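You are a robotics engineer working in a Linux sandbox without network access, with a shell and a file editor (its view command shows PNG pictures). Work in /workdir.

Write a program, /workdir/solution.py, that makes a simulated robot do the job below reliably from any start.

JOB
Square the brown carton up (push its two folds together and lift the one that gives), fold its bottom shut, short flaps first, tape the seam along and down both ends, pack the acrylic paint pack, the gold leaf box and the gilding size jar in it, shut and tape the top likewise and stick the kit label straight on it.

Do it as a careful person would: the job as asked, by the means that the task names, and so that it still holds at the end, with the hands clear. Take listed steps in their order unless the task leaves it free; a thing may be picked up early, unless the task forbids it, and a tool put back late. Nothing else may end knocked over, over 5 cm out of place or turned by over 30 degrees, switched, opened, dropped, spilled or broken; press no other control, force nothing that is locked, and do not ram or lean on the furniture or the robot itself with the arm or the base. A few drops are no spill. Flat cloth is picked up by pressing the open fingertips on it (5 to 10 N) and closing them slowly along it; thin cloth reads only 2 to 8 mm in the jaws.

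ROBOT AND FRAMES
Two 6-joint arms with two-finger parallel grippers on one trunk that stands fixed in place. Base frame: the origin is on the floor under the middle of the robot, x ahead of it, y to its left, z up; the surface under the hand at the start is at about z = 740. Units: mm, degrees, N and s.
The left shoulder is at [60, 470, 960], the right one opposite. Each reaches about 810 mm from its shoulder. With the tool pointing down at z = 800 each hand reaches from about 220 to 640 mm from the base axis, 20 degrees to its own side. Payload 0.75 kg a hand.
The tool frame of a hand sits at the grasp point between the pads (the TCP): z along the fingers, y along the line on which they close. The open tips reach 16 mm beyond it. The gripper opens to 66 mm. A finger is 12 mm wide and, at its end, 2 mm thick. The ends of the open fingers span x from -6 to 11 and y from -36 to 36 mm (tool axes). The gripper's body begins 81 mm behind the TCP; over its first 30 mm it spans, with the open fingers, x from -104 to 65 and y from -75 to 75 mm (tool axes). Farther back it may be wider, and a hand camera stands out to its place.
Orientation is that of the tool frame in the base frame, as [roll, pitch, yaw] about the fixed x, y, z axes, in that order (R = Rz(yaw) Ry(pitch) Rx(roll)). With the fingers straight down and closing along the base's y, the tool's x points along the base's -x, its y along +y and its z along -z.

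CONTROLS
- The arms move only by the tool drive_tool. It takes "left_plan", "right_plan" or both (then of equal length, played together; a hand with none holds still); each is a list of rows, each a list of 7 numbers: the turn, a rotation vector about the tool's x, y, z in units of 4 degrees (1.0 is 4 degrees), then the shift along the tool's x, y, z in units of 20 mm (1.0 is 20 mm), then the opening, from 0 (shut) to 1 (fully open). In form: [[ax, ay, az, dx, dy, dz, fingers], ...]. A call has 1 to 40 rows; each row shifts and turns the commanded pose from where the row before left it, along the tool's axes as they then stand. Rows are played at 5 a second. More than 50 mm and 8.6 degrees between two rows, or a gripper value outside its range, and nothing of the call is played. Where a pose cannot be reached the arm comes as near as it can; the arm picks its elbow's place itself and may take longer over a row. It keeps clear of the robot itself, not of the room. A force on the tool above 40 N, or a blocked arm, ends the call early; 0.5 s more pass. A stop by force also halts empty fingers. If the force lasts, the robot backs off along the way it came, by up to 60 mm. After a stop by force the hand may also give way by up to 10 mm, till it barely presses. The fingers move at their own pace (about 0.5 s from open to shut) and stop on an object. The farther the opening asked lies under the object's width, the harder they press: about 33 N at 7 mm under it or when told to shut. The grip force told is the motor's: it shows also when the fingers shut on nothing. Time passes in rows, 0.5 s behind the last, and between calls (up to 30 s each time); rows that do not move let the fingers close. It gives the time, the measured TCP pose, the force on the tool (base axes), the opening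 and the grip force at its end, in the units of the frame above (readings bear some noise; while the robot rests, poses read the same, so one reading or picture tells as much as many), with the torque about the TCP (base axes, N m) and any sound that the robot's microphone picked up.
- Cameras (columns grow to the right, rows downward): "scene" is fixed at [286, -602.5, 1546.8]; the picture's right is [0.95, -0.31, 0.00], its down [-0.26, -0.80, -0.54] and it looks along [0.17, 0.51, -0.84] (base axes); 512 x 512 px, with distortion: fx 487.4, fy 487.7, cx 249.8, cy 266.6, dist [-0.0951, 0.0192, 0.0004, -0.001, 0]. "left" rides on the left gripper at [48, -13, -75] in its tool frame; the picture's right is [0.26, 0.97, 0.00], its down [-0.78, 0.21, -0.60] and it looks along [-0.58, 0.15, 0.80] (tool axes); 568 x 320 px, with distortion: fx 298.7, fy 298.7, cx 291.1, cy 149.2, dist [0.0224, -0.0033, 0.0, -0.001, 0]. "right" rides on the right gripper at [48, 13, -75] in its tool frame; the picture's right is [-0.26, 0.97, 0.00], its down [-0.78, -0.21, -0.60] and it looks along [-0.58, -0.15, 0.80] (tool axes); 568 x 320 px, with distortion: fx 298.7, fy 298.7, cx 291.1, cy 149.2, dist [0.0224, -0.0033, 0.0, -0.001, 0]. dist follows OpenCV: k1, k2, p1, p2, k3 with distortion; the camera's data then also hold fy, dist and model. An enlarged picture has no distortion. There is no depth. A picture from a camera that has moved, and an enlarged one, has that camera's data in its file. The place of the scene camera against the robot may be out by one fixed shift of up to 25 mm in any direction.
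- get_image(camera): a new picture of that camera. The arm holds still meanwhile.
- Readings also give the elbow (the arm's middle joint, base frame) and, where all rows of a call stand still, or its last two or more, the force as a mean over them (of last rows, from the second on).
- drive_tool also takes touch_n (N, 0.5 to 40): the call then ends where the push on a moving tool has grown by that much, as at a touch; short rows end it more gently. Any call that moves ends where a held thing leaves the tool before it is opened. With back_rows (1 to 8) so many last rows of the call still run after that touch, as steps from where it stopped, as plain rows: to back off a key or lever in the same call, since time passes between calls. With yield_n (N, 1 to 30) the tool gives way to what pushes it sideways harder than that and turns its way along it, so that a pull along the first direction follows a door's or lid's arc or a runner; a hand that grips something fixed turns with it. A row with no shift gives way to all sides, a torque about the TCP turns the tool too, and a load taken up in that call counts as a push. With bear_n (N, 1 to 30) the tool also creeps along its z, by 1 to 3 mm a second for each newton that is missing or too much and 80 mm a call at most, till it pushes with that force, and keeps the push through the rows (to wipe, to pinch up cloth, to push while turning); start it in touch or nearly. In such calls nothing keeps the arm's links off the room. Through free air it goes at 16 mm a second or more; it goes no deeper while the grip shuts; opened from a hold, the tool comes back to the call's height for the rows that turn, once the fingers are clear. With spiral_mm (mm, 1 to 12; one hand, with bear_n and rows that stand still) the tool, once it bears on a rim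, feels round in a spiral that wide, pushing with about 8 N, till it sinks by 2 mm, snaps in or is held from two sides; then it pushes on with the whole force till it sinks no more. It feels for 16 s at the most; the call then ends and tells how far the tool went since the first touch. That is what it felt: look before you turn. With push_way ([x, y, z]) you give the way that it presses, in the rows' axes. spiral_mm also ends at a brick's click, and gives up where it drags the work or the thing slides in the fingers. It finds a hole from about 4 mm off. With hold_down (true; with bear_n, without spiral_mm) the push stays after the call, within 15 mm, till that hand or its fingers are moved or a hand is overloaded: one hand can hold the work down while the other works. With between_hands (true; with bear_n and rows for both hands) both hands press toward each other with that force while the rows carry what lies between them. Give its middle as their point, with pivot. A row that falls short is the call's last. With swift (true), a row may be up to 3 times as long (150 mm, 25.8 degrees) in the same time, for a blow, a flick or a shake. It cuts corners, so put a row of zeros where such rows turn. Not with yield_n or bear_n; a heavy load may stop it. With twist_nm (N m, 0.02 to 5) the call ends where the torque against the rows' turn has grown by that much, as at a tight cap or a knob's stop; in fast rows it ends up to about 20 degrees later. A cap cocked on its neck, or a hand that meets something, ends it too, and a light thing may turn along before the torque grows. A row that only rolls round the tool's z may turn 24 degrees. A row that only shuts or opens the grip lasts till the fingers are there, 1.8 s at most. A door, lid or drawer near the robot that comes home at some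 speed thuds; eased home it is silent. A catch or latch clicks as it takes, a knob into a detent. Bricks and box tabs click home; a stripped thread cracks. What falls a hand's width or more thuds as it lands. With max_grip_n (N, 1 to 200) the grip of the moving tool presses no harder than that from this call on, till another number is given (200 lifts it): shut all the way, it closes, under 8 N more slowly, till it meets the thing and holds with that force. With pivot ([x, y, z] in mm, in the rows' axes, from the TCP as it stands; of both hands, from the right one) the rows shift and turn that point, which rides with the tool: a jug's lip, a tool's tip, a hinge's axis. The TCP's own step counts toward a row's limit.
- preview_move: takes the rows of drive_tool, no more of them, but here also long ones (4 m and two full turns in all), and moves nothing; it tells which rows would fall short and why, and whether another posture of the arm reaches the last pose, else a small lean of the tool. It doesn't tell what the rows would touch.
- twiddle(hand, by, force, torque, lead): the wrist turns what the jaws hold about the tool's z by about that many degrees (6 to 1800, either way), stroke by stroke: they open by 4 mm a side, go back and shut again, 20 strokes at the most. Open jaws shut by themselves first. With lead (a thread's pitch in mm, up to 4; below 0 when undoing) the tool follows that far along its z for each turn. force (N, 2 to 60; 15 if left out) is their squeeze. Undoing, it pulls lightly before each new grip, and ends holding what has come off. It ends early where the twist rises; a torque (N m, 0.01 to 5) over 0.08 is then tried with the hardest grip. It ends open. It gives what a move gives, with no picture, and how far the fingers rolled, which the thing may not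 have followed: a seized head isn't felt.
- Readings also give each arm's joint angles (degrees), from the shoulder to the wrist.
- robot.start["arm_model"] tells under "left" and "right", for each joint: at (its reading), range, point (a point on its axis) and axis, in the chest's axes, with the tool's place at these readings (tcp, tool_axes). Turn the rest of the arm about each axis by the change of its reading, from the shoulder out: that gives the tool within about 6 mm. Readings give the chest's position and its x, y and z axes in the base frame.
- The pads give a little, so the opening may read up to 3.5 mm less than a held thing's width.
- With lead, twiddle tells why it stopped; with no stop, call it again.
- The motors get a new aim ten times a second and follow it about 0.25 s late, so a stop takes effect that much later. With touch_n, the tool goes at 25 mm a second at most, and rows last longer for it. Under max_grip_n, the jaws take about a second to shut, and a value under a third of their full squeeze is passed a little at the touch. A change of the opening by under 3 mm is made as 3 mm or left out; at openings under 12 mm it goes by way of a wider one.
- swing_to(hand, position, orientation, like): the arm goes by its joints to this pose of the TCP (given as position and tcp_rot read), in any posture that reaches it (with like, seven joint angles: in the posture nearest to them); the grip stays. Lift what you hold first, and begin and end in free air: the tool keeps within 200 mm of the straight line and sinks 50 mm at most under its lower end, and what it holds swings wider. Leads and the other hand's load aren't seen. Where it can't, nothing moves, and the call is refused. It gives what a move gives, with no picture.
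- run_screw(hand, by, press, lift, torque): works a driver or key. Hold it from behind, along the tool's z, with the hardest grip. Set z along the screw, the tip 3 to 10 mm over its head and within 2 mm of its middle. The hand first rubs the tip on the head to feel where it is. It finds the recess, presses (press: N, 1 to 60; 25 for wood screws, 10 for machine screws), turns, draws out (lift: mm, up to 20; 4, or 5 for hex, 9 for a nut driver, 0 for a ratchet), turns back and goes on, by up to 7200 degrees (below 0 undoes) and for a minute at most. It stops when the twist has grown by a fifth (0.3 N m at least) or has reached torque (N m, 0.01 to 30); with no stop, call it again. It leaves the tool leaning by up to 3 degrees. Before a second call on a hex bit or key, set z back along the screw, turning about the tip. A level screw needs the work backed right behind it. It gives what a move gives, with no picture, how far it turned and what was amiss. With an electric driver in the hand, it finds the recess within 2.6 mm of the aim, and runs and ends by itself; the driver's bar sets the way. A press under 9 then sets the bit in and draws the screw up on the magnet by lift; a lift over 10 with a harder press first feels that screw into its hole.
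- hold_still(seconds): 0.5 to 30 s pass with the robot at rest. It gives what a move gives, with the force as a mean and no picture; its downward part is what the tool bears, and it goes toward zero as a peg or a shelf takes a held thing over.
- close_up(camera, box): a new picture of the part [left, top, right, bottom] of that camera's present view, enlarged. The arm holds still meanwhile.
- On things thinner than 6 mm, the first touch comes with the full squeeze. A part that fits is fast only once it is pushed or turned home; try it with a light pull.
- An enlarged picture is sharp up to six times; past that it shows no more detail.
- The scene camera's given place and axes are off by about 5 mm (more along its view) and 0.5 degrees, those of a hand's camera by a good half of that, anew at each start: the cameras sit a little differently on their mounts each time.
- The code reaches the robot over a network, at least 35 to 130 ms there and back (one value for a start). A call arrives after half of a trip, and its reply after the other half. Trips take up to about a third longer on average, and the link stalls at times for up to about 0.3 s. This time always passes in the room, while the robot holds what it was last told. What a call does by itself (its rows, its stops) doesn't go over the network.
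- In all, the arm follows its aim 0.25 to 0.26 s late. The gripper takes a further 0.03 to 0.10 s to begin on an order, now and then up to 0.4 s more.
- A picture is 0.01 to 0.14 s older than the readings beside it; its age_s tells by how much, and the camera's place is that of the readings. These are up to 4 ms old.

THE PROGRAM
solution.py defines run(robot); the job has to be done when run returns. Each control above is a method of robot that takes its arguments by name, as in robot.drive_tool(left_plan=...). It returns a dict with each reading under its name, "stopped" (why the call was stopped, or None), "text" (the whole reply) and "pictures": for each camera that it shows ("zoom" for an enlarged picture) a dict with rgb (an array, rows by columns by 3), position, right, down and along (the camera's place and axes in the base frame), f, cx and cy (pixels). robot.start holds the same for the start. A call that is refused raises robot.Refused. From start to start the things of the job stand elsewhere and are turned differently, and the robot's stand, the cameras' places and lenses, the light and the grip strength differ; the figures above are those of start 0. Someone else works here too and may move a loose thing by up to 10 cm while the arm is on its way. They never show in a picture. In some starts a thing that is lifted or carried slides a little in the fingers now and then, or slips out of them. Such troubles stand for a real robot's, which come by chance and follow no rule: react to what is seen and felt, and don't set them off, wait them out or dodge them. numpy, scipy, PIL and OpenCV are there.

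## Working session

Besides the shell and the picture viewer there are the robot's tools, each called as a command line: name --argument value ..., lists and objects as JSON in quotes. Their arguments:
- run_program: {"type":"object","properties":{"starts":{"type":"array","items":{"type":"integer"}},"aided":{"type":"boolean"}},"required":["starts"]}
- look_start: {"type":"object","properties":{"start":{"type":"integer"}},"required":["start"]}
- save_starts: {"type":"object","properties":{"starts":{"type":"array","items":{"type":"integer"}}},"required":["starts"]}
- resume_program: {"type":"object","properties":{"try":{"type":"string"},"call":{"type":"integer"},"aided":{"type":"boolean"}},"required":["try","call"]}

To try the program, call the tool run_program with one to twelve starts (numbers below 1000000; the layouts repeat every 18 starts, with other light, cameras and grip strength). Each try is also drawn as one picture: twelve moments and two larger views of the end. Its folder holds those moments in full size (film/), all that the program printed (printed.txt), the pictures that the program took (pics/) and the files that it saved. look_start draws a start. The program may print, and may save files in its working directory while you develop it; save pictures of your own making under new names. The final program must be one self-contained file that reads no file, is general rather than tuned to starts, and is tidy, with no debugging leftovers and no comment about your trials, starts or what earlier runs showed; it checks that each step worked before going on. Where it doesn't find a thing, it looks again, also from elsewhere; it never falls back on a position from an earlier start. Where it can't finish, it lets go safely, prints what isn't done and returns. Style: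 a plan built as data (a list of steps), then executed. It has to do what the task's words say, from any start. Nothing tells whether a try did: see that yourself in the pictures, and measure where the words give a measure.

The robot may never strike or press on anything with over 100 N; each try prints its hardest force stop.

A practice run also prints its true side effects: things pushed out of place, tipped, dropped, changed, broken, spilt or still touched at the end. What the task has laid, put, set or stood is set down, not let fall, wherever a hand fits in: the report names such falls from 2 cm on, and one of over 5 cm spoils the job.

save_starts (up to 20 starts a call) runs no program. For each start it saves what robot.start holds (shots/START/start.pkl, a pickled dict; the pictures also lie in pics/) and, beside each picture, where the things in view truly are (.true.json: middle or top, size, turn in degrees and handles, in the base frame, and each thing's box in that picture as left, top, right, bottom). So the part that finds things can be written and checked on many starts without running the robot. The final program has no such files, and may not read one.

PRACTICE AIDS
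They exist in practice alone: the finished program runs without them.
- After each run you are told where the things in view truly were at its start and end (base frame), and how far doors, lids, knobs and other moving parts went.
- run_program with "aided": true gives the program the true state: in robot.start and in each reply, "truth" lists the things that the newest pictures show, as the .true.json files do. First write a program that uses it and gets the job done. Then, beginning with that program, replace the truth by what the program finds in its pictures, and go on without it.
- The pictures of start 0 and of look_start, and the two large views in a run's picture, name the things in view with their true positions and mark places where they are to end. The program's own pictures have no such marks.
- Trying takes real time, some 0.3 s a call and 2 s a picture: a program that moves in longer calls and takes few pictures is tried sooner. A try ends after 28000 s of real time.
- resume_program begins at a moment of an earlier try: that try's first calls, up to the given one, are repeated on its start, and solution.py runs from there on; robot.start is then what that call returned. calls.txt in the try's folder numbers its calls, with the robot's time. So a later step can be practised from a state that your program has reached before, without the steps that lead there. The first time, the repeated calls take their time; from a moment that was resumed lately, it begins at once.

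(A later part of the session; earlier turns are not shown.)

```bash
cd /workdir; ls; ls src; wc -l src/s*.py; cat src/build.sh
```

```text
__pycache__
dev
pics
runs
shots
solution.py
src
start0
v
build.sh
cfg.json
dev_common.py
dev_log.py
dry.py
off.py
s1_geom.py
s2_arm.py
s3_world.py
s4_1pic.py
s4_2eyes.py
s5_steps.py
s6_main.py
   193 src/s1_geom.py
   442 src/s2_arm.py
   237 src/s3_world.py
   284 src/s4_1pic.py
   252 src/s4_2eyes.py
   947 src/s5_steps.py
   117 src/s6_main.py
  2472 total
#!/bin/bash
# build.sh 'json cfg' extra files...
cd /workdir/src; echo "$1" > cfg.json; shift
cat s1_geom.py s2_arm.py s3_world.py s4_*.py s5_*.py s6_main.py dev_common.py dev_log.py "$@" > ../solution.py
python -m py_compile ../solution.py
python - <<'P'
import json,pickle
c=json.load(open('cfg.json'))
if c.get('from'): print('resume',c['from'],pickle.load(open(f"/workdir/runs/{c['from']}/ck{c['first']:02d}.pkl",'rb'))['n'])
P
```

```bash
cd /workdir/src; cat s1_geom.py s2_arm.py
```

```text
"""Erect the brown carton, pack the kit, tape the carton shut and label it.

Lengths are in mm, angles in degrees, forces in N. Poses are 4x4 matrices in the base frame.
A hand's frame has the tool's axes and sits between the fingertips. PLAN, at the end of the
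file, lists the steps; run() works through it.
"""
import itertools
import math
from contextlib import suppress
from dataclasses import dataclass, field, replace
from functools import cache, partial
from typing import Callable, NamedTuple

import cv2
import numpy as np
from scipy.linalg import solveh_banded
from scipy.optimize import least_squares
from scipy.sparse.csgraph import dijkstra
from scipy.spatial.transform import Rotation


class Trouble(Exception):
    """Something did not go as planned."""


class NoWay(Trouble):
    """An arm cannot get to where it is wanted."""


def require(condition, complaint):
    if not condition:
        raise Trouble(complaint)


# ---------------------------------------------------------------------------- geometry

X, Y, Z = np.eye(3)
NOWHERE = np.zeros(3)


def vec(*values):
    return np.array(values, float)


def unit(v):
    return v / np.linalg.norm(v, axis=-1, keepdims=True)


def wrap(degrees, period=360):
    return (degrees + period / 2) % period - period / 2


def sin(degrees):
    return np.sin(np.radians(degrees))


def cos(degrees):
    return np.cos(np.radians(degrees))


def azimuth(v):
    return np.degrees(np.arctan2(v[1], v[0]))


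def shift(x=0.0, y=0.0, z=0.0):
    pose = np.eye(4)
    pose[:3, 3] = x, y, z
    return pose


def spin(axis, degrees):
    """Turn about a coordinate axis; an array of angles gives an array of poses."""
    i, j = (axis + 1) % 3, (axis + 2) % 3
    pose = np.zeros(np.shape(degrees) + (4, 4))
    pose[..., axis, axis] = pose[..., 3, 3] = 1
    pose[..., i, i] = pose[..., j, j] = cos(degrees)
    pose[..., j, i] = sin(degrees)
    pose[..., i, j] = -pose[..., j, i]
    return pose


rot_x, rot_y, rot_z = (partial(spin, axis) for axis in range(3))


def nudge(values):
    """Pose from a shift and a rotation vector."""
    pose = shift(*values[:3])
    pose[:3, :3] = Rotation.from_rotvec(values[3:6], degrees=True).as_matrix()
    return pose


def turn_of(pose):
    return Rotation.from_matrix(pose[..., :3, :3]).as_rotvec(degrees=True)


def origin(pose):
    return pose[..., :3, 3]


def heading(pose):
    return azimuth(pose[:3, 0])


def invert(pose):
    return np.linalg.inv(pose)


def place(pose, points):
    return np.asarray(points, float) @ np.swapaxes(pose[..., :3, :3], -1, -2) + (
        origin(pose) if pose.ndim == 2 else origin(pose)[..., None, :])


def blend(first, last, shares):
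    """Poses on the straight way from one pose to another."""
    poses = np.tile(first, (len(shares), 1, 1))
    turns = np.outer(shares, turn_of(invert(first) @ last))
    poses[:, :3, :3] = first[:3, :3] @ Rotation.from_rotvec(turns, degrees=True).as_matrix()
    poses[:, :3, 3] += np.outer(shares, origin(last) - origin(first))
    return poses


def aim(toward, dip, roll=0.0):
    """A hand pointing to an azimuth and `dip` below level; with no roll its jaws open sideways
    and its camera is underneath."""
    return rot_z(toward) @ rot_y(dip + 90) @ rot_z(roll)


def back(distance):
    return shift(z=-distance)


class Box(NamedTuple):
    """A box or, if it is round, the cylinder about its z axis."""
    pose: np.ndarray
    half: np.ndarray
    colour: str = ""
    is_round: bool = False

    def moved(self, motion):
        return self._replace(pose=motion @ self.pose)

    def distance(self, points):
        local = np.abs((points - origin(self.pose)) @ self.pose[:3, :3])
        if self.is_round:
            local[..., 0], local[..., 1] = np.hypot(local[..., 0], local[..., 1]), 0
        over = local - self.half
        return np.linalg.norm(np.maximum(over, 0), axis=-1) + np.minimum(over.max(-1), 0)

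    def dots(self, spacing):
        """A grid of points that fills the box."""
        axes = [np.linspace(-h, h, 2 + int(2 * h / spacing)) for h in self.half]
        local = np.stack(np.meshgrid(*axes), -1).reshape(-1, 3)
        if self.is_round:
            local[:, :2] /= np.maximum(np.hypot(*local[:, :2].T) / self.half[0], 1)[:, None]
        return place(self.pose, local)


def box_between(low, high, colour="", is_round=False):
    low, high = vec(*low), vec(*high)
    return Box(shift(*(low + high) / 2), (high - low) / 2, colour, is_round)


def drum(centre, radius, height, colour):
    return Box(shift(*centre), vec(radius, radius, height / 2), colour, True)


def gaps(balls, boxes, far=60.0):
    """Least gap between each set of balls (x, y, z, radius) and the boxes, up to `far`."""
    flat = balls.reshape(-1, 4)
    least = np.full(len(flat), far)
    for box in boxes:
        reach = np.abs(box.pose[:3, :3]) @ box.half + far
        near = (np.abs(flat[:, :3] - origin(box.pose)) - flat[:, 3:] < reach).all(1)
        if near.any():
            least[near] = np.minimum(least[near], box.distance(flat[near, :3]) - flat[near, 3])
    return least.reshape(balls.shape[:-1]).min(-1)


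def ball_gaps(first, second):
    """Least gap between two sets of balls, row by row."""
    apart = np.linalg.norm(first[..., :, None, :3] - second[..., None, :, :3], axis=-1)
    return (apart - first[..., :, None, 3] - second[..., None, :, 3]).min((-1, -2))


def as_balls(points, radius=0.0):
    return np.concatenate([points, np.full(points.shape[:-1] + (1,), radius)], -1)


def place_balls(pose, balls):
    points = place(pose, balls[:, :3])
    return np.concatenate([points, np.broadcast_to(balls[:, 3:], points.shape[:-1] + (1,))], -1)


# ---------------------------------------------------------------------------- the arms

TIP = 16.0                                      # fingertips beyond the TCP
JAWS = 66.0
ELBOW, FOREARM, HAND = vec(59.55, 0, 300), 300.0, 199.8 + TIP
JOINT_LOW, JOINT_HIGH = vec(-175, -104, 2, -175, -105, -175), vec(175, 70, 178, 175, 126, 175)
JOINT_AXIS = (2, 1, 1, 2, 1, 2)
JOINT_SWEEP = vec(9, 9, 7, 3.5, 3.5, 2)         # mm that the arm moves for a degree
SAG = vec(0, .145, .125, .5, .35, 0)            # degrees per N m of the arm's own weight
GIVE = vec(.66, .115, .126, .4, .7, 2.7)        # degrees per N m of load
FRICTION = vec(.18, .65, .4, .12, .12, .25)     # degrees by which a joint trails
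MASSES = ((1, .79, (41.7, 0, 210)), (2, .32, (0, 0, 105)), (3, .41, (0, 0, -45)),
          (4, .12, (0, 0, 45)), (5, .85, (-12, 0, 105 - HAND)))

UPPER_ARM_BALLS = np.array([(0, 0, z, 48) for z in range(0, 300, 55)] + [(45, 0, 300, 62)], float)
FOREARM_BALLS = np.array([(0, 0, z, 38) for z in range(50, 280, 45)] + [(0, 0, 300, 45)], float)
PALM_BALLS = np.array(
    [(x, y, -100, 16) for x in (-16, 16) for y in np.linspace(-61, 61, 7)]
    + [(50, y, -94, 17) for y in (-12, 12)]
    + [(x, y, z, 19) for x, z in ((-86, -116), (-64, -128), (-42, -136)) for y in (-6, 6)]
    + [(0, 0, z, 42) for z in (-140, -175)], float)
FINGER_BALLS = np.array(
    [(x, 2, -2, 3) for x in (-4, 6)] + [(x, 5, -16, 5) for x in (-7, 8)]
    + [(x, 9, -33, 7) for x in (-11, 11)] + [(x, 12, -50, 9) for x in (-14, 0, 14)]
    + [(x, 16, -72, 12) for x in (-16, 0, 16)], float)


@dataclass
class Load:
    """What a hand holds, in the hand's frame."""
    balls: np.ndarray = field(default_factory=lambda: np.zeros((0, 4)))
    weight: float = 0.0
    centre: np.ndarray = field(default_factory=NOWHERE.copy)
    contact: np.ndarray = field(default_factory=NOWHERE.copy)    # where pushes act


class Arm:
    """Kinematics of one arm, and the orders that bring its soft joints to where they are wanted.

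    A row is six true joint angles, the opening of the jaws and the force to push with.
    """

    def __init__(self, name):
        self.name = name
        self.side = 1 if name == "left" else -1
        self.shoulder = vec(60, 470 * self.side, 960)
        self.sense = vec(-self.side, 1, 1, -self.side, 1, -self.side)
        self.offsets = np.zeros(6)      # true joint angles less those read
        self.read = np.zeros(6)
        self.width = JAWS
        self.row = np.zeros(10)         # the row last aimed at
        self.ordered = np.zeros(6)      # the joint angles last ordered for it
        self.trail = np.zeros(6)        # which way each joint went last
        self.trim = np.zeros(6)
        self.load = Load()

    @property
    def joints(self):
        return self.read + self.offsets

    @property
    def pose(self):
        return self.hand(self.joints)

    @property
    def target(self):
        return self.hand(self.row[:6])

    @property
    def miss(self):
        """From where the hand is to where it is aimed."""
        return origin(self.target) - origin(self.pose)

    @property
    def push(self):
        return self.row[7:]

    @property
    def is_free(self):
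        return not self.push.any() and not self.load.weight

    def links(self, joints):
        """The frame behind each joint; the last is the hand's."""
        steps = (shift(*self.shoulder), shift(), shift(*ELBOW), shift(z=FOREARM), shift(),
                 shift(z=HAND))
        frames, frame = [], np.eye(4)
        for i, step in enumerate(steps):
            frame = frame @ step @ spin(JOINT_AXIS[i], self.sense[i] * joints[..., i])
            frames.append(frame)
        return np.stack(frames, -3)

    def hand(self, joints):
        return self.links(joints)[..., 5, :, :]

    def axes(self, links):
        return np.stack([self.sense[i] * links[..., i, :3, a]
                         for i, a in enumerate(JOINT_AXIS)], -2)

    def solve(self, poses):
        """Joint angles for the poses, wrist bent forward and wrist flipped; NaN out of reach."""
        reach = origin(poses) - HAND * poses[..., :3, 2] - self.shoulder
        span, upper = np.linalg.norm(reach, axis=-1), np.linalg.norm(ELBOW)
        crank = np.degrees(math.atan2(ELBOW[0], ELBOW[2]))
        with np.errstate(invalid="ignore"):
            bend = np.arccos((span ** 2 - upper ** 2 - FOREARM ** 2) / (2 * upper * FOREARM))
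            rise = np.arccos((upper ** 2 + span ** 2 - FOREARM ** 2) / (2 * upper * span))
        waist = azimuth(reach.T)
        lean = np.degrees(np.arccos(reach[..., 2] / span) - rise) - crank
        elbow = np.degrees(bend) + crank
        wrist = np.swapaxes(rot_z(waist) @ rot_y(lean + elbow), -1, -2) @ poses
        joints = self.sense * np.stack([
            waist, lean, elbow, azimuth(wrist[..., :2, 2].T),
            np.degrees(np.arccos(np.clip(wrist[..., 2, 2], -1, 1))),
            azimuth((wrist[..., 2, :2] * (-1, 1)).T)], -1)
        return np.stack([joints, wrap(joints * (1, 1, 1, 1, -1, 1) + (0, 0, 0, 180, 0, 180))])

    def follow(self, poses, start):
        """Joint angles along a row of poses, each nearest to the one before."""
        path = []
        for pair in np.swapaxes(self.solve(poses), 0, 1):
            steps = wrap(pair - start)
            start = start + steps[np.argmin(np.abs(steps).sum(1))]
            path.append(start)

    def balls(self, joints, grip, load=None):
        """The arm as balls: upper arm first, then forearm and palm, then fingers, then the load."""
        links = self.links(joints)
        parts = [place_balls(links[..., link, :, :], balls) for link, balls in
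                 ((1, UPPER_ARM_BALLS), (2, FOREARM_BALLS), (5, PALM_BALLS))]
        opened = shift() + np.multiply.outer(grip * JAWS / 2, shift(y=1) - shift())
        parts += [place_balls(links[..., 5, :, :] @ np.diag([1, side, 1, 1]) @ opened, FINGER_BALLS)
                  for side in (1, -1)]
        parts.append(place_balls(links[..., 5, :, :], (load or self.load).balls))
        return np.concatenate(parts, -2)

    def body(self):
        return self.balls(self.joints, self.width / JAWS)

    def torques(self, links, point, force):
        arms = (point[..., None, :] - origin(links)) / 1000
        return (np.cross(self.axes(links), arms) * force[..., None, :]).sum(-1)

    def orders_for(self, rows):
        """Joint angles to order for the rows, allowing for weight, friction, load and push."""
        joints, links = rows[:, :6], self.links(rows[:, :6])
        trails = []
        for step in np.diff(joints, axis=0, prepend=self.row[None, :6]):
            self.trail = np.clip(self.trail + step / .15, -1, 1)
            trails.append(self.trail)
        self.row = rows[-1].copy()

        def torques(link, point, force):
            return self.torques(links, place(links[:, link], [point])[:, 0], force)

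        weight = sum(torques(link, point, 9.81 * mass * Z) * (np.arange(6) <= link)
                     for link, mass, point in MASSES)
        load = (torques(5, self.load.contact, rows[:, 7:])
                + torques(5, self.load.centre, self.load.weight * Z))
        return joints - self.offsets + SAG * weight + GIVE * load + FRICTION * trails + self.trim

    def take_reading(self, reply):
        self.width = reply[self.name + "_gripper_width"]
        self.read = np.delete(reply[self.name + "_joint angles"], 2)
        pose = shift(*reply[self.name + "_position"])
        pose[:3, :3] = Rotation.from_euler(
            "xyz", reply[self.name + "_tcp_rot"], degrees=True).as_matrix()
        finer = self.follow((pose @ shift(z=TIP))[None], self.read)[0]
        if np.abs(finer - self.read).max() < .3:
            self.read = finer

    def start_afresh(self):
        """Take the place where the arm stands as its aim."""
        self.row = np.r_[self.joints, self.row[6], NOWHERE]
        self.ordered = self.read.copy()
        self.trim = np.zeros(6)


# ---------------------------------------------------------------------------- tracks and routes

FIRST_FOREARM_BALL = len(UPPER_ARM_BALLS)
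FIRST_FINGER_BALL = FIRST_FOREARM_BALL + len(FOREARM_BALLS) + len(PALM_BALLS)
AMPLE = 12.0            # degrees or mm to spare that count as plenty
ROUTE_GAP = 22.0


class Key(NamedTuple):
    """A pose for a hand to go to, with its opening and push there and the speed on the way."""
    pose: np.ndarray
    grip: float
    push: np.ndarray = NOWHERE
    pace: float = 20.0      # mm a row
    rows: int = 1           # rows at the least


class Leg(NamedTuple):
    name: str
    arm: Arm
    stretches: list         # for each key, the rows from the key before up to it

    def reversed(self):
        return self._replace(stretches=[rows[::-1] for rows in self.stretches[::-1]])


class Track:
    """A hand's way through named legs of keys, solved for the joints.

    `spare` is the least that the way keeps from joint limits and from obstacles.
    """

    def __init__(self, arm, legs, room, start=None, load=None, solver=None):
        self.arm, self.load, self.spans = arm, load or Load(), {}
        last = next(iter(legs.values()))[0]
        if start is not None:
            last = Key(arm.hand(start[:6]), start[6], start[7:])
        poses, extras = [last.pose], [np.r_[last.grip, last.push]]
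        for name, keys in legs.items():
            self.spans[name] = []
            for key in keys:
                step = invert(last.pose) @ key.pose
                count = math.ceil(max(key.rows, np.linalg.norm(origin(step)) / key.pace,
                                      np.linalg.norm(turn_of(step)) / 5))
                shares = np.arange(1, count + 1) / count
                self.spans[name].append(slice(len(poses) - 1, len(poses) + count))
                poses.extend(blend(last.pose, key.pose, shares))
                extras.extend(extras[-1] + np.outer(shares, np.r_[key.grip, key.push] - extras[-1]))
                last = key
        self.rows, self.spare = None, -math.inf
        poses = np.array(poses)
        both = arm.solve(poses)
        if np.isnan(both).any():
            return
        if solver:
            paths = solver(arm, poses)
        else:
            paths = [arm.follow(poses, first)
                     for first in (both[:, 0] if start is None else [start[:6]])]
        path = max(paths, key=lambda p: min(joint_spare(p), AMPLE) - np.abs(p[:, 3]).mean() / 90)
        self.rows, self.spare = np.hstack([path, extras]), min(joint_spare(path), AMPLE)
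        if self.spare > 0:
            self.spare = min(self.spare, room.gaps(self.balls()).min() - 3)

    def balls(self):
        return self.arm.balls(self.rows[:, :6], self.rows[:, 6], self.load)

    def __getitem__(self, name):
        return Leg(name, self.arm, [self.rows[span] for span in self.spans[name]])


def joint_spare(path):
    """Degrees to spare to joint limits, to the stretched elbow and to a whirling wrist."""
    whirl = np.abs(np.diff(path, axis=0)).max(initial=0)
    return min((path - JOINT_LOW).min() - 3, (JOINT_HIGH - path).min() - 3,
               path[:, 2].min() - 22, 35 - whirl)


def best_of(options, spare=lambda option: option.spare):
    """The first option with plenty to spare, else the one with most."""
    best, most = None, -math.inf
    for option in options:
        value = spare(option)
        if best is None or value > most + .5:
            best, most = option, value
        if most >= AMPLE - .5:
            break
    return best


def resample(rows, count):
    """`count` rows evenly along the given ones, less the first."""
    at = np.linspace(0, len(rows) - 1, count + 1)[1:]
    return np.column_stack([np.interp(at, np.arange(len(rows)), column) for column in rows.T])


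def sweep(joints):
    return np.linalg.norm(joints * JOINT_SWEEP, axis=-1)


def find_route(arm, goal, free_gap):
    """Waypoints in joint space from the arm's aim to the goal; `free_gap` rates joint angles."""
    ends = np.array([arm.row[:6], goal])
    end_gaps = np.minimum(free_gap(ends), ROUTE_GAP)

    def is_free(a, b):
        line = np.linspace(a, b, 2 + int(sweep(b - a) / 20))
        needed = (end_gaps[:, None] - 3 + sweep(line - ends[:, None]) / 10).min(0)
        return (free_gap(line) >= np.minimum(needed, ROUTE_GAP)).all()

    def usable(nodes):
        nodes = [n for n in nodes if joint_spare(n[None]) > 0]
        return [n for n in nodes if free_gap(n[None])[0] > ROUTE_GAP]

    nodes = list(ends) + usable(
        arm.follow((shift(z=up) @ arm.hand(end) @ back(away))[None], end)[0]
        for end in ends for up, away in ((0, 60), (60, 0), (60, 60), (140, 0), (140, 90), (240, 40)))
    verdicts, dice = {}, np.random.default_rng(0)
    for _ in range(8):
        costs = sweep(np.array(nodes)[:, None] - np.array(nodes)) + 100
        while True:
            for (i, j), free in verdicts.items():
                if not free:
                    costs[i, j] = costs[j, i] = 0
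            _, before = dijkstra(costs, indices=1, return_predecessors=True)
            if before[0] < 0:
                break
            way = [0]
            while way[-1] != 1:
                way.append(before[way[-1]])
            for edge in zip(way, way[1:]):
                if edge not in verdicts:
                    verdicts[edge] = is_free(nodes[edge[0]], nodes[edge[1]])
                if not verdicts[edge]:
                    break
            else:
                return [nodes[i] for i in way]
        shares = np.clip(dice.uniform(-.5, 1.5, (16, 6)), 0, 1)
        extra = ends[0] + shares * (ends[1] - ends[0]) + dice.normal(0, 15, (16, 6))
        extra[:, 1:3] = dice.uniform((-55, 50), (15, 125), (16, 2))
        nodes += usable(extra)
    raise NoWay(f"the {arm.name} arm finds no free way")


# ---------------------------------------------------------------------------- driving

class Rig:
    """Both arms of the robot, driven in true joint angles."""

    def __init__(self, robot):
        self.robot = robot
        self.left, self.right = self.arms = Arm("left"), Arm("right")
        self.sounds = []
        self.note(robot.start)
        for arm in self.arms:
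            arm.row[6] = min(arm.width / JAWS, 1)
            arm.start_afresh()

    def other(self, arm):
        return self.right if arm is self.left else self.left

    def note(self, reply):
        for arm in self.arms:
            if arm.name + "_position" in reply:
                arm.take_reading(reply)
        self.sounds += [line for line in reply["text"].split("\n") if line.startswith("heard")]
        return reply

    def call(self, control, **arguments):
        try:
            return self.note(getattr(self.robot, control)(**arguments))
        except self.robot.Refused as refusal:
            raise Trouble(f"{control} was refused: {refusal}") from None

    def wait(self, seconds):
        self.call("hold_still", seconds=seconds)

    def drive(self, rows, **options):
        """Play rows, given as {arm: rows}; steps too long for the robot are divided."""
        orders = {}
        for arm, own in rows.items():
            first = np.r_[arm.ordered, arm.row[6]]
            orders[arm] = np.vstack([first, np.c_[arm.orders_for(own), own[:, 6]]])
            arm.ordered = orders[arm][-1, :6]
        sizes = [np.abs(tool_steps(arm, own)) for arm, own in orders.items()]
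        parts = np.ceil(np.max([np.maximum(np.linalg.norm(s[:, :3], axis=1) / 2,
                                           np.linalg.norm(s[:, 3:], axis=1) / 2.3)
                                for s in sizes], 0) + 1e-9).astype(int)
        plans = {}
        for arm, own in orders.items():
            own = np.vstack([own[:1]] + [resample(own[i:i + 2], n) for i, n in enumerate(parts)])
            plans[arm.name + "_plan"] = np.c_[tool_steps(arm, own), own[1:, 6].clip(0, 1)].tolist()
        for i in range(0, parts.sum(), 40):
            reply = self.call("drive_tool", **{k: p[i:i + 40] for k, p in plans.items()}, **options)
            if reply["stopped"]:
                for arm in rows:
                    arm.start_afresh()
                raise Trouble(f"a move was stopped: {reply['stopped']}")

    def play(self, *legs, **options):
        """Drive the arms through their legs, key by key in step with each other."""
        rows = {leg.arm: [] for leg in legs}
        for stretches in zip(*(leg.stretches for leg in legs)):
            count = max(map(len, stretches)) - 1
            for leg, stretch in zip(legs, stretches):
                rows[leg.arm].extend(resample(stretch, count))
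        self.drive({arm: np.array(own) for arm, own in rows.items()}, **options)

    def settle(self, *arms, within=1.0):
        """Trim the orders till the hands stand at their aims, apart from the way they push."""
        for _ in range(4):
            errors = {}
            for arm in arms:
                miss, push = arm.miss, arm.push
                held_off = push * (miss @ push) / (push @ push + 1e-9)
                if np.linalg.norm(miss - held_off) > within:
                    wanted = arm.follow((shift(*-held_off) @ arm.target)[None], arm.row[:6])[0]
                    errors[arm] = np.clip(np.nan_to_num(wanted - arm.joints), -3, 3)
            if not errors:
                return
            for arm, error in errors.items():
                arm.trim = arm.trim + error
                arm.trail = np.clip(arm.trail + error / .15, -1, 1)
            self.drive({arm: arm.row[None] for arm in errors})

    def swing(self, arm, joints):
        """Go to joint angles near by as an absolute order, which also sets the wrist's posture."""
        ordered = arm.orders_for(np.r_[joints, arm.row[6], NOWHERE][None])[0]
        pose = arm.hand(ordered) @ back(TIP)
        angles = Rotation.from_matrix(pose[:3, :3]).as_euler("xyz", degrees=True)
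        self.call("swing_to", hand=arm.name, position=origin(pose).tolist(),
                  orientation=angles.tolist(), like=np.insert(ordered, 2, 0).tolist())
        arm.ordered = ordered

    def travel(self, arm, goal, room, grip=None):
        """Bring an arm to joint angles on a way that is clear of the room and the other arm."""
        grip = arm.row[6] if grip is None else grip
        other, widest = self.other(arm).body(), max(grip, arm.width / JAWS)

        def free_gap(joints):
            balls = arm.balls(joints, widest)
            return np.minimum(room.gaps(balls, strict=True), ball_gaps(balls, other) - 10)

        route = find_route(arm, goal, free_gap)
        path = []
        for a, b in zip(route, route[1:]):
            count = 2 + int(max(sweep(b - a) / 32, np.abs(b - a)[3:].sum() / 8))
            shares = np.arange(1, count + 1) / count
            path.extend(a + np.outer(shares - sin(360 * shares) / 12, b - a))
        arm.trim = np.zeros(6)
        extras = np.zeros((len(path), 4))
        extras[:, 0] = np.linspace(arm.row[6], grip, len(path) + 1)[1:]
        self.drive({arm: np.hstack([path, extras])})
        if sweep(arm.joints - goal) > 40:
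            self.swing(arm, goal)


def tool_steps(arm, orders):
    """The robot's rows, less the opening, that lead from each set of joint angles to the next."""
    poses = arm.hand(orders[:, :6]) @ back(TIP)
    steps = invert(poses[:-1]) @ poses[1:]
    return np.c_[turn_of(steps) / 4, origin(steps) / 20]
```

```bash
cd /workdir/src; cat s3_world.py s4_1pic.py
```

```text
# ---------------------------------------------------------------------------- the things

TABLE = 740.0
LENGTH, WIDTH, CARD, FLAP = 210.0, 150.0, 3.5, 76.0
LONG_HINGE, SHORT_HINGE = 50.5, 47.0            # from the carton's middle
LONG_FLAP, SHORT_FLAP = 204.0, 142.0
FAR, LEFT, NEAR, RIGHT = range(4)               # the walls of a carton that stands
FLAT = 2.0                                      # angle between the walls of the flat carton

ROBOT_BOXES = [box_between((-260, -640, 700), (195, 640, 835))] + [
    box_between((-20, y - 80, 835), (140, y + 80, 990)) for y in (-470, 470)]
# Till the table has been looked over: anything low in front, anything tall at the back.
UNSEEN = [box_between((200, -800, 0), (900, 600, 860)), box_between((620, -800, 0), (900, 600, 1100))]

# The label sticks out of the feeder toward its -x.
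LABEL_LENGTH, LABEL_WIDTH, LABEL_EDGE, FEEDER_HEIGHT = 114.0, 76.0, -83.0, 75.0
LABEL = Box(shift(), vec(LABEL_LENGTH / 2, LABEL_WIDTH / 2, .2), "white")
FEEDER = [LABEL.moved(shift(LABEL_EDGE + LABEL_LENGTH / 2, 0, FEEDER_HEIGHT)),
          box_between((-59, -60, 0), (59, 60, FEEDER_HEIGHT - .5))]

LEAFLET = [box_between((0, -210, 0), (2, 210, 297), "white").moved(rot_y(27.5)),
           box_between((10, -210, 0), (193, 210, 5))]

# The tape gun's frame: x from the handle to the roller, z along the roll's axle.
GUN_HEIGHT, GUN_WEIGHT = 29.0, 4.0
ROLL, ROLLER, BLADE = vec(36.5, 10, 0), vec(141, -50, 1), vec(129.5, -23.5, 1)
ROLLER_RADIUS = 12.5
GUN = [drum(ROLL, 36, 52, "red"), drum(ROLL, 52, 49, "orange"),
       box_between((-151, -27.5, -16), (-25, -8, 16), "red"), box_between((80, -63, -29), (154, -15, 29))]
GUN_BALLS = np.array(
    [(*(ROLL + 28 * vec(cos(a), sin(a), 0)), 31) for a in range(0, 360, 45)]
    + [(x, -18, 0, 20) for x in range(-138, -20, 28)]
    + [(x, y, z, 14) for x, y in ((141, -50), (122, -32), (100, -35)) for z in (-15, 15)], float)


@dataclass
class Thing:
    """A rigid thing. It has no pose till it is found, nor while it is held or packed."""
    name: str
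    shape: list
    grain: float = 9.0          # steps in which to search for it
    turns: float = 180.0        # how far from its usual heading it can look different
    height: float = 0.0         # of its frame over the table
    pose: np.ndarray = None

    @property
    def spread(self):
        return vec(15, 15, 10 if self.turns else 0)

    def boxes(self):
        return [] if self.pose is None else [box.moved(self.pose) for box in self.shape]

    def at(self, pose):
        return replace(self, pose=pose)

    def varied(self, values):
        return self.at(shift(*values[:2]) @ self.pose @ rot_z(values[2]))

    def rivals(self):
        """Other shapes that the thing may have where it is."""
        return []

    def postures(self):
        """The ways in which it may rest on the table."""
        return [self if self.pose is not None else self.at(shift(z=TABLE + self.height))]


@dataclass
class Item(Thing):
    """A thing to pack; its frame is at the middle of its foot, x along its length."""
    spot: tuple = ()            # where it goes in the carton, but for the signs
    slot: np.ndarray = None     # its pose in the carton, once it is packed

    @classmethod
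    def sized(cls, name, size, colour, spot, is_round=False):
        box = Box(shift(z=size[2] / 2), vec(*size) / 2, colour, is_round)
        return cls(name, [box], turns=0 if is_round else 90, spot=spot)

    @property
    def size(self):
        return 2 * self.shape[0].half

    def box(self, pose=None):
        return self.shape[0].moved(self.pose if pose is None else pose)


@dataclass
class Carton:
    """The pose is at the carton's middle, x along the long walls and z along the folds.

    flaps[0] are the flaps at the +z end and flaps[1] the others, each angle counted inward from
    its wall's plane. Of a carton that stands, z points up and x to the left; of one that lies,
    y points up.
    """
    pose: np.ndarray
    shear: float = 90.0
    flaps: np.ndarray = field(default_factory=lambda: np.zeros((2, 4)))
    name, grain, turns = "carton", 14.0, 45.0

    @classmethod
    def lying(cls, base, shear):
        """On a long wall whose middle is at `base` on the table, +z toward the base's -x."""
        across = vec(cos(shear), sin(shear), 0) * WIDTH / 2
        return cls(base @ shift(z=CARD) @ rot_z(-90) @ rot_x(90) @ shift(*across), shear)

    @property
    def base(self):
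        return self.pose @ invert(Carton.lying(np.eye(4), self.shear).pose)

    @property
    def stands(self):
        return abs(self.pose[2, 2]) > .7

    @property
    def spread(self):
        """How far a look may correct the place, the heading, the shear and each flap."""
        if self.shear < 20:
            return np.r_[15, 15, 8, np.zeros(9)]
        loose = (self.flaps < 60) * (vec(12, 1.5) if self.stands else vec(4, 4))[:, None]
        return np.r_[15, 15, 8, 4, loose.ravel()]

    def at(self, pose):
        return replace(self, pose=pose)

    def varied(self, values):
        shear = self.shear + values[3]
        if self.stands:
            pose = shift(*values[:2]) @ self.pose @ rot_z(values[2])
        else:
            pose = Carton.lying(shift(*values[:2]) @ self.base @ rot_z(values[2]), shear).pose
        return Carton(pose, shear, self.flaps + values[4:].reshape(2, 4))

    def rivals(self):
        if not self.stands:
            return [Carton.lying(self.base, shear) for shear in range(2, 125, 15)
                    if abs(shear - self.shear) > 10 and self.flaps.max() < 45]
        return [self.with_flaps([wall], angle) for wall in range(4) for angle in (-30, 5, 45, 80)
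                if abs(angle - self.flaps[0, wall]) > 20]

    def postures(self):
        tipped = self.tipped()
        turned = [tipped, tipped.tipped().tipped()] if self.shear > 60 else []
        return [self] + [each.moved_to(0, 0, heading(self.pose)).upright() for each in turned]

    def moved_to(self, x, y, toward):
        """The carton on the table at that place, its left end pointing toward that azimuth."""
        height = WIDTH / 2 + CARD
        if self.stands:
            height = LONG_HINGE + (CARD / 2 if self.upright().flaps[1].min() > 45 else FLAP)
        turned = rot_z(wrap(toward - heading(self.pose), 180))[:3, :3] @ self.pose[:3, :3]
        pose = shift(x, y, TABLE + height)
        pose[:3, :3] = turned
        return self.at(pose)

    def tipped(self):
        return self.at(self.pose @ rot_x(math.copysign(90, self.pose[1, 0])))

    def with_flaps(self, walls, angle):
        flaps = self.flaps.copy()
        flaps[0, list(walls)] = angle
        return replace(self, flaps=flaps)

    def upright(self):
        """The same carton; if it stands, described with z upward and x to the left."""
        carton = self
        if not carton.stands:
            return carton
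        if carton.pose[2, 2] < 0:
            carton = Carton(carton.pose @ rot_x(180), 180 - carton.shear,
                            carton.flaps[::-1, [NEAR, LEFT, FAR, RIGHT]])
        if abs(wrap(heading(carton.pose) - 105)) > 90:
            carton = Carton(carton.pose @ rot_z(180), carton.shear, np.roll(carton.flaps, 2, 1))
        return carton

    def boxes(self):
        """For each wall: the wall, its flap at +z and its flap at -z."""
        along, across = X * LENGTH / 2, vec(cos(self.shear), sin(self.shear), 0) * WIDTH / 2
        sides = ((-across, 0), (along, self.shear), (across, 180), (-along, self.shear + 180))
        panels = []
        for wall, (middle, direction) in enumerate(sides):
            width, hinge, flap = ((WIDTH, SHORT_HINGE, SHORT_FLAP) if wall % 2
                                  else (LENGTH, LONG_HINGE, LONG_FLAP))
            plane = self.pose @ shift(*middle) @ rot_z(direction) @ shift(y=-CARD / 2)
            panels.append(Box(plane, vec(width / 2, CARD / 2, hinge), "card"))
            for end, angle in zip((1, -1), self.flaps[:, wall]):
                pose = plane @ shift(z=end * hinge) @ rot_x(-end * angle) @ shift(z=end * FLAP / 2)
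                panels.append(Box(pose, vec(flap, CARD, FLAP) / 2, "card"))
        return panels


class Room:
    """What the arms must keep off. Outside of routes, fingers and loads may reach the table."""

    def __init__(self, boxes):
        self.boxes = ROBOT_BOXES + boxes

    def gaps(self, balls, strict=False):
        low = balls[..., FIRST_FOREARM_BALL:None if strict else FIRST_FINGER_BALL, :]
        return np.minimum(gaps(balls[..., FIRST_FOREARM_BALL:, :], self.boxes),
                          (low[..., 2] - low[..., 3]).min(-1) - TABLE)


class Scene:
    """Where the things are believed to be."""

    def __init__(self):
        self.carton = None
        self.items = [Item.sized("acrylic paint pack", (110, 52, 28), "green", (38, 0)),
                      Item.sized("gold leaf box", (85, 50, 32), "glossy", (38, 22)),
                      Item.sized("gilding size jar", (48, 48, 41), "pale", (38, 46), is_round=True)]
        self.gun = Thing("tape gun", GUN, turns=80, height=GUN_HEIGHT)
        self.feeder = Thing("label feeder", FEEDER, turns=60)
        self.leaflet = Thing("leaflet", LEAFLET, grain=20, turns=20)
        self.unseen = UNSEEN
        self.seams = 0          # that are taped
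        self.near_edge, self.left_edge = 200.0, 500.0       # of the table

    @property
    def table(self):
        return box_between((self.near_edge, self.left_edge - 1300, TABLE - 20),
                           (self.near_edge + 700, self.left_edge, TABLE), "table")

    def things(self):
        return [thing for thing in (self.carton, self.gun, self.feeder, self.leaflet, *self.items)
                if thing is not None and thing.pose is not None]

    def loose_items(self):
        return [item for item in self.items if item.pose is not None]

    def boxes(self, *but):
        left_out = [thing.name for thing in but]
        return [box for thing in self.things() if thing.name not in left_out for box in thing.boxes()]

    def room(self, *but):
        return Room(self.unseen + self.boxes(*but))


# ---------------------------------------------------------------------------- pictures

# Ranges of warmth (red over blue), greenness and lightness: logarithms, less the table's.
COLOURS = {"table": ((-1, .2), (-.11, .11), (-1.1, .35)),
           "card": ((.72, 4), (-.15, .7), (-1.7, 2)),
           "green": ((-1, .8), (.11, 2), (-3, 2)),
           "glossy": ((-1, 4), (-2, 2), (-5, 4)),
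           "pale": ((-1, .72), (-.12, .12), (-.6, 3)),
           "white": ((-1, .56), (-.12, .12), (-.1, 3)),
           "red": ((.4, 4), (-2, -.2), (-3, 2)),
           "orange": ((1.2, 4), (-.2, 2), (-3, 2))}
COLOUR_BLUR = vec(.12, .06, .2)
TONES = np.array([(1, 0, -1), (-.5, 1, -.5), (0, 1, 0)], np.float32)


def tones_of(rgb):
    return np.log(cv2.GaussianBlur(rgb.astype(np.float32), (0, 0), .8) + 6) @ TONES.T


class Camera:
    def __init__(self, name, arm, shot):
        self.name, self.arm = name, arm
        self.error = np.zeros(6)        # shift and turn from where it is said to be
        self.mount = np.eye(4) if arm is None else invert(arm.hand(arm.read)) @ said_pose(shot)
        tones = tones_of(shot["rgb"]).reshape(-1, 3)
        lit = tones[tones[:, 2] > np.percentile(tones[:, 2], 30)]
        self.table_tone = np.median(lit[lit[:, 0] < np.percentile(lit[:, 0], 3) + .15], 0)


def said_pose(shot):
    pose = shift(*shot["position"])
    axes = np.transpose([shot["right"], shot["down"], shot["along"]])
    pose[:3, :3] = Rotation.from_matrix(axes).as_matrix()
    return pose


class Picture:
    """A picture without distortion, in which the robot's own body counts as hidden."""

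    def __init__(self, camera, shot, body):
        self.camera, self.said = camera, said_pose(shot)
        self.read = camera.arm.read.copy() if camera.arm else None
        self.lens = np.array([(shot["f"], 0, shot["cx"]),
                              (0, shot.get("fy", shot["f"]), shot["cy"]), (0, 0, 1)])
        straighten = partial(cv2.undistort, cameraMatrix=self.lens,
                             distCoeffs=vec(*shot.get("dist", [0] * 5)))
        self.tones = tones_of(straighten(shot["rgb"])) - camera.table_tone
        self.masks = {}
        shown = np.ones(self.tones.shape[:2], np.uint8)
        for x, y, z, radius in place_balls(invert(self.pose), body):
            if z > radius + 15:
                size = shot["f"] * (radius + 4 + z / 60) * math.hypot(x, y, z) / z ** 2
                cv2.circle(shown, self.pixels(vec(x, y, z)).round().astype(int), int(size), 0, -1)
        coloured = sum(map(self.mask, ("table", "card", "green", "red", "white"))) > .5
        shown |= coloured & (self.tones[..., 2] > -.8)
        shown = cv2.morphologyEx(shown, cv2.MORPH_CLOSE, np.ones((5, 5), np.uint8))
        shown &= straighten(np.full_like(shown, 255)) // 255
        self.shown = cv2.erode(shown, np.ones((5, 5), np.uint8), borderValue=0).astype(np.float32)

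    @property
    def pose(self):
        arm = self.camera.arm
        said = arm.hand(self.read + arm.offsets) @ self.camera.mount if arm else self.said
        return said @ nudge(self.camera.error)

    def pixels(self, points):
        """Where points, given in the camera's frame, show."""
        return (points / np.maximum(points[..., 2:], 1)) @ self.lens[:2].T

    def mask(self, colour):
        """For each pixel, from 0 to 1, how surely it has that colour."""
        if colour not in self.masks:
            low, high = np.transpose(COLOURS[colour])
            within = np.minimum(self.tones - low, high - self.tones) / COLOUR_BLUR
            sure = np.clip(.5 + within.min(-1), 0, 1).astype(np.float32)
            self.masks[colour] = sure if colour == "table" else sure * (1 - self.mask("table"))
        return self.masks[colour]

    def sample(self, layer, points):
        """Values of a layer at rows of points, given in the camera's frame."""
        return cv2.remap(layer, self.pixels(points).astype(np.float32), None, cv2.INTER_LINEAR)

    def shares(self, colour, points):
        """How surely each of the points has the colour; NaN where it is hidden."""
        rows = place(invert(self.pose), points.reshape(-1, 3)).reshape(len(points), -1, 3)
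        shown = (self.sample(self.shown, rows) > .9) & (rows[..., 2] > 20)
        sure = np.where(shown, self.sample(self.mask(colour), rows), np.nan)
        return sure.reshape(points.shape[:-1])

    def find_edges(self, colour, points, normals, reach):
        """Along each normal: how far away the colour ends, if it ends there, and if that shows."""
        def line(offsets):
            return points[:, None] + offsets[..., None] * normals[:, None]

        steps, window = np.linspace(-reach, reach, 41), np.linspace(-4, 4, 17)
        pixel = points[:, 2:] / self.lens[0, 0]
        shown = self.sample(self.shown, line(steps))
        sure = self.sample(self.mask(colour), line(steps))
        offsets = steps[np.cumsum((sure - .5) * shown, 1).argmax(1)]
        for _ in range(2):
            near = line(offsets[:, None] + pixel * window)
            tones = self.sample(self.tones, near) * (1, 1.5, .3)
            outer = tones[:, -3:].mean(1)
            step = tones[:, :3].mean(1) - outer
            mix = np.einsum("nij,nj->ni", tones - outer[:, None], step / (step ** 2).sum(1)[:, None].clip(1e-3))
            offsets = offsets + (mix.clip(0, 1).mean(1) - .5) * 8.5 * pixel[:, 0]
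        sure = self.sample(self.mask(colour), near)
        found = (sure[:, :4].mean(1) - sure[:, -4:].mean(1) > .4) & (self.sample(self.shown, near).min(1) > .9)
        return offsets, found, shown[:, 20] > .9


# ---------------------------------------------------------------------------- outlines

SURE = .62      # share of an outline that must match
ENDLESS_TABLE = box_between((-5e3, -5e3, TABLE - 20), (5e3, 5e3, TABLE), "table")


def stretched(box):
    """The matrix that stretches the unit box to this one."""
    return box.pose * np.r_[box.half, 1]


@cache
def unit_prism(is_round):
    """Face normals, and first and last points of the edges, of the unit box or cylinder."""
    sides = 24 if is_round else 4
    angles = np.arange(sides) * 360 / sides
    ring = np.c_[cos(angles), sin(angles), np.zeros(sides)]
    corners = place(rot_z(180 / sides), ring) / cos(180 / sides)
    following = np.roll(corners, 1, 0)
    return (np.vstack([ring, Z, -Z]), np.vstack([corners + Z, corners - Z, corners - Z]),
            np.vstack([following + Z, following - Z, corners + Z]))


def first_hits(boxes, eye, points):
    """For the rays from the eye through the points: the box met first (or -1), and how far on."""
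    depths = []
    for box in boxes:
        faces, inward = unit_prism(box.is_round)[0], invert(stretched(box))
        start = place(inward, eye)
        rates = (place(inward, points) - start) @ faces.T + 1e-12
        crossings = (1 - faces @ start) / rates
        enter = np.where(rates < 0, crossings, -np.inf).max(1)
        leave = np.where(rates > 0, crossings, np.inf).min(1)
        depths.append(np.where((enter < leave) & (enter > 0), enter, np.inf))
    return np.where(np.isfinite(np.min(depths, 0)), np.argmin(depths, 0), -1), np.min(depths, 0)


class Outline(NamedTuple):
    """Spots at which a colour ends, each fixed on one of the boxes."""
    owners: np.ndarray
    spots: np.ndarray
    normals: np.ndarray
    colours: np.ndarray

    def on(self, boxes):
        frames = np.array([stretched(box) for box in boxes])[self.owners]
        return np.einsum("nij,nj->ni", frames[:, :3, :3], self.spots) + origin(frames)

    def only(self, keep):
        return Outline(*(column[keep] for column in self))


def outline_of(boxes, eye, width, others, spacing=8):
    """The outline as seen from the eye, where the colour and its surround are `width` wide.

    Only the table among the other boxes counts as a surround.
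    """
    columns = []
    for index, box in enumerate(boxes):
        _, firsts, lasts = unit_prism(box.is_round)
        runs = (lasts - firsts) * box.half
        counts = np.round(np.linalg.norm(runs, axis=1) / spacing + .4 * box.is_round).astype(int)
        edges = np.repeat(np.arange(len(runs)), counts)
        shares = (np.arange(len(edges)) - (np.cumsum(counts) - counts)[edges] + .5) / counts[edges]
        spots = firsts[edges] + shares[:, None] * (lasts - firsts)[edges]
        points = place(stretched(box), spots)
        normals = unit(np.cross(runs[edges] @ box.pose[:3, :3].T, points - eye))
        normals *= np.sign(((points - origin(box.pose)) * normals).sum(1))[:, None]
        columns.append((np.full(len(edges), index), spots, normals, np.full(len(edges), box.colour)))
    outline = Outline(*map(np.concatenate, zip(*columns)))
    outline = outline.only(outline.colours != "")
    colours = np.array([box.colour for box in boxes + others] + [""])
    for offset in (.3, -.5, width / 2, width, -width / 2):
        hits, depths = first_hits(boxes + others, eye, outline.on(boxes) + offset * outline.normals)
        own, same = (hits >= 0) & (hits < len(boxes)), colours[hits] == outline.colours
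        surround = (colours[hits] == "table") | own & ~same & (depths > .97)
        outline = outline.only(own & same if offset < 0 else surround)
    return outline


class Fit(NamedTuple):
    values: np.ndarray
    matched: int        # spots of the outline that were found where they should be
    shown: int          # spots that were in view
    doubt: float        # of the first two values

    @property
    def share(self):
        return (self.matched + 2) / (self.shown + 4)

    @property
    def score(self):
        return 2 * self.matched - self.shown

    @property
    def sure(self):
        return self.share > SURE and self.doubt < 1.3


def fit(pictures, sketch, spread, reaches, others):
    """Values for which the boxes of `sketch(values)` match their outlines in the pictures.

    `spread` says how far each value may be expected to lie from zero.
    """
    free, values = np.flatnonzero(spread), np.zeros(len(spread))
    for reach in reaches:
        trials = []
        for change in [*np.eye(len(spread))[free] * .1, 0]:
            trials.append((sketch(values + change), [invert(picture.pose) for picture in pictures]))
        boxes = trials[-1][0]
        slopes, offsets, shown = [np.zeros((0, len(free)))], [[]], 0
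        for i, picture in enumerate(pictures):
            outline = outline_of(boxes, origin(picture.pose), max(reach, 4), others)
            for colour in set(outline.colours):
                own = outline.only(outline.colours == colour)
                points = np.array([place(views[i], own.on(varied)) for varied, views in trials])
                normals = own.normals @ picture.pose[:3, :3]
                offset, found, visible = picture.find_edges(colour, points[-1], normals, reach)
                slopes.append(((points[:-1] - points[-1]) * normals).sum(-1).T[found] * 10)
                offsets.append(offset[found])
                shown += visible.sum()
        slopes, offsets = np.vstack(slopes), np.concatenate(offsets)
        step, misses = np.zeros(len(free)), offsets
        for scale in np.geomspace(reach, max(reach / 4, 1), 8):
            weights = 1 / (1 + (misses / scale) ** 2) ** 2 / max(reach, 3) ** 2
            doubts = np.linalg.inv((slopes.T * weights) @ slopes + np.diag(spread[free] ** -2.0))
            step = doubts @ ((slopes.T * weights) @ offsets - values[free] / spread[free] ** 2)
            misses = offsets - slopes @ step
        values[free] += step
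    return Fit(values, int((np.abs(misses) < 3).sum()), int(shown),
               math.sqrt(np.linalg.norm(doubts[:2, :2], 2)))


def search(pictures, boxes, others, low, high, turns, grain, count=4):
    """The likeliest motions along the table that bring the boxes onto their outlines.

    The first box's middle is tried between `low` and `high`, turned by up to `turns` either way.
    """
    pivot = origin(boxes[0].pose)
    spots = np.stack(np.meshgrid(*(np.arange(a, b + 1, grain) for a, b in zip(low, high)), pivot[2:]), -1)
    spots = spots.reshape(-1, 3)
    spots = spots[gaps(as_balls(spots[:, None]), [box for box in others if box.colour != "table"]) > 12]
    patches = spots[:, None] + grain * np.array([NOWHERE, X, -X, Y, -Y])
    shares = np.array([picture.shares(boxes[0].colour, patches) for picture in pictures])
    visible = np.isfinite(shares).any(-1)
    likely = ((shares > .5).sum(-1) > 1).sum(0) > visible.sum(0) * .5
    spots, visible = spots[likely], visible[:, likely]
    if not len(spots):
        return []
    radius = max(np.linalg.norm(box.dots(1e3)[:, :2] - pivot[:2], axis=1).max() for box in boxes)
    angles = np.linspace(-turns, turns, 1 + 2 * math.ceil(math.radians(turns) * radius / grain))
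    cells, scores = np.unique(spots // 150, axis=0, return_inverse=True)[1], np.zeros((len(angles), len(spots)))
    for (i, angle), cell in itertools.product(enumerate(angles), set(cells)):
        group = spots[cells == cell]
        turned = [box.moved(shift(*group.mean(0)) @ rot_z(angle) @ shift(*-pivot)) for box in boxes]
        contrasts = [np.zeros((len(group), 0))]
        for picture in itertools.compress(pictures, visible[:, cells == cell].any(1)):
            outline = outline_of(turned, origin(picture.pose), 2 * grain, [ENDLESS_TABLE], 2 * grain)
            for colour in set(outline.colours):
                own = outline.only(outline.colours == colour)
                points = own.on(turned) + (group - group.mean(0))[:, None]
                contrasts.append(picture.shares(colour, points - grain * own.normals)
                                 - picture.shares(colour, points + grain * own.normals))
        contrasts = np.hstack(contrasts)
        scores[i, cells == cell] = np.nansum(contrasts, 1) / (np.isfinite(contrasts).sum(1) + 15)
    motions = []
    while len(motions) < count and scores.max() > .15:
        i, j = np.unravel_index(scores.argmax(), scores.shape)
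        motions.append(shift(*spots[j]) @ rot_z(angles[i]) @ shift(*-pivot))
        scores[np.ix_(np.abs(angles - angles[i]) < 25, np.linalg.norm(spots - spots[j], axis=1) < 3 * grain)] = 0
    return motions
```

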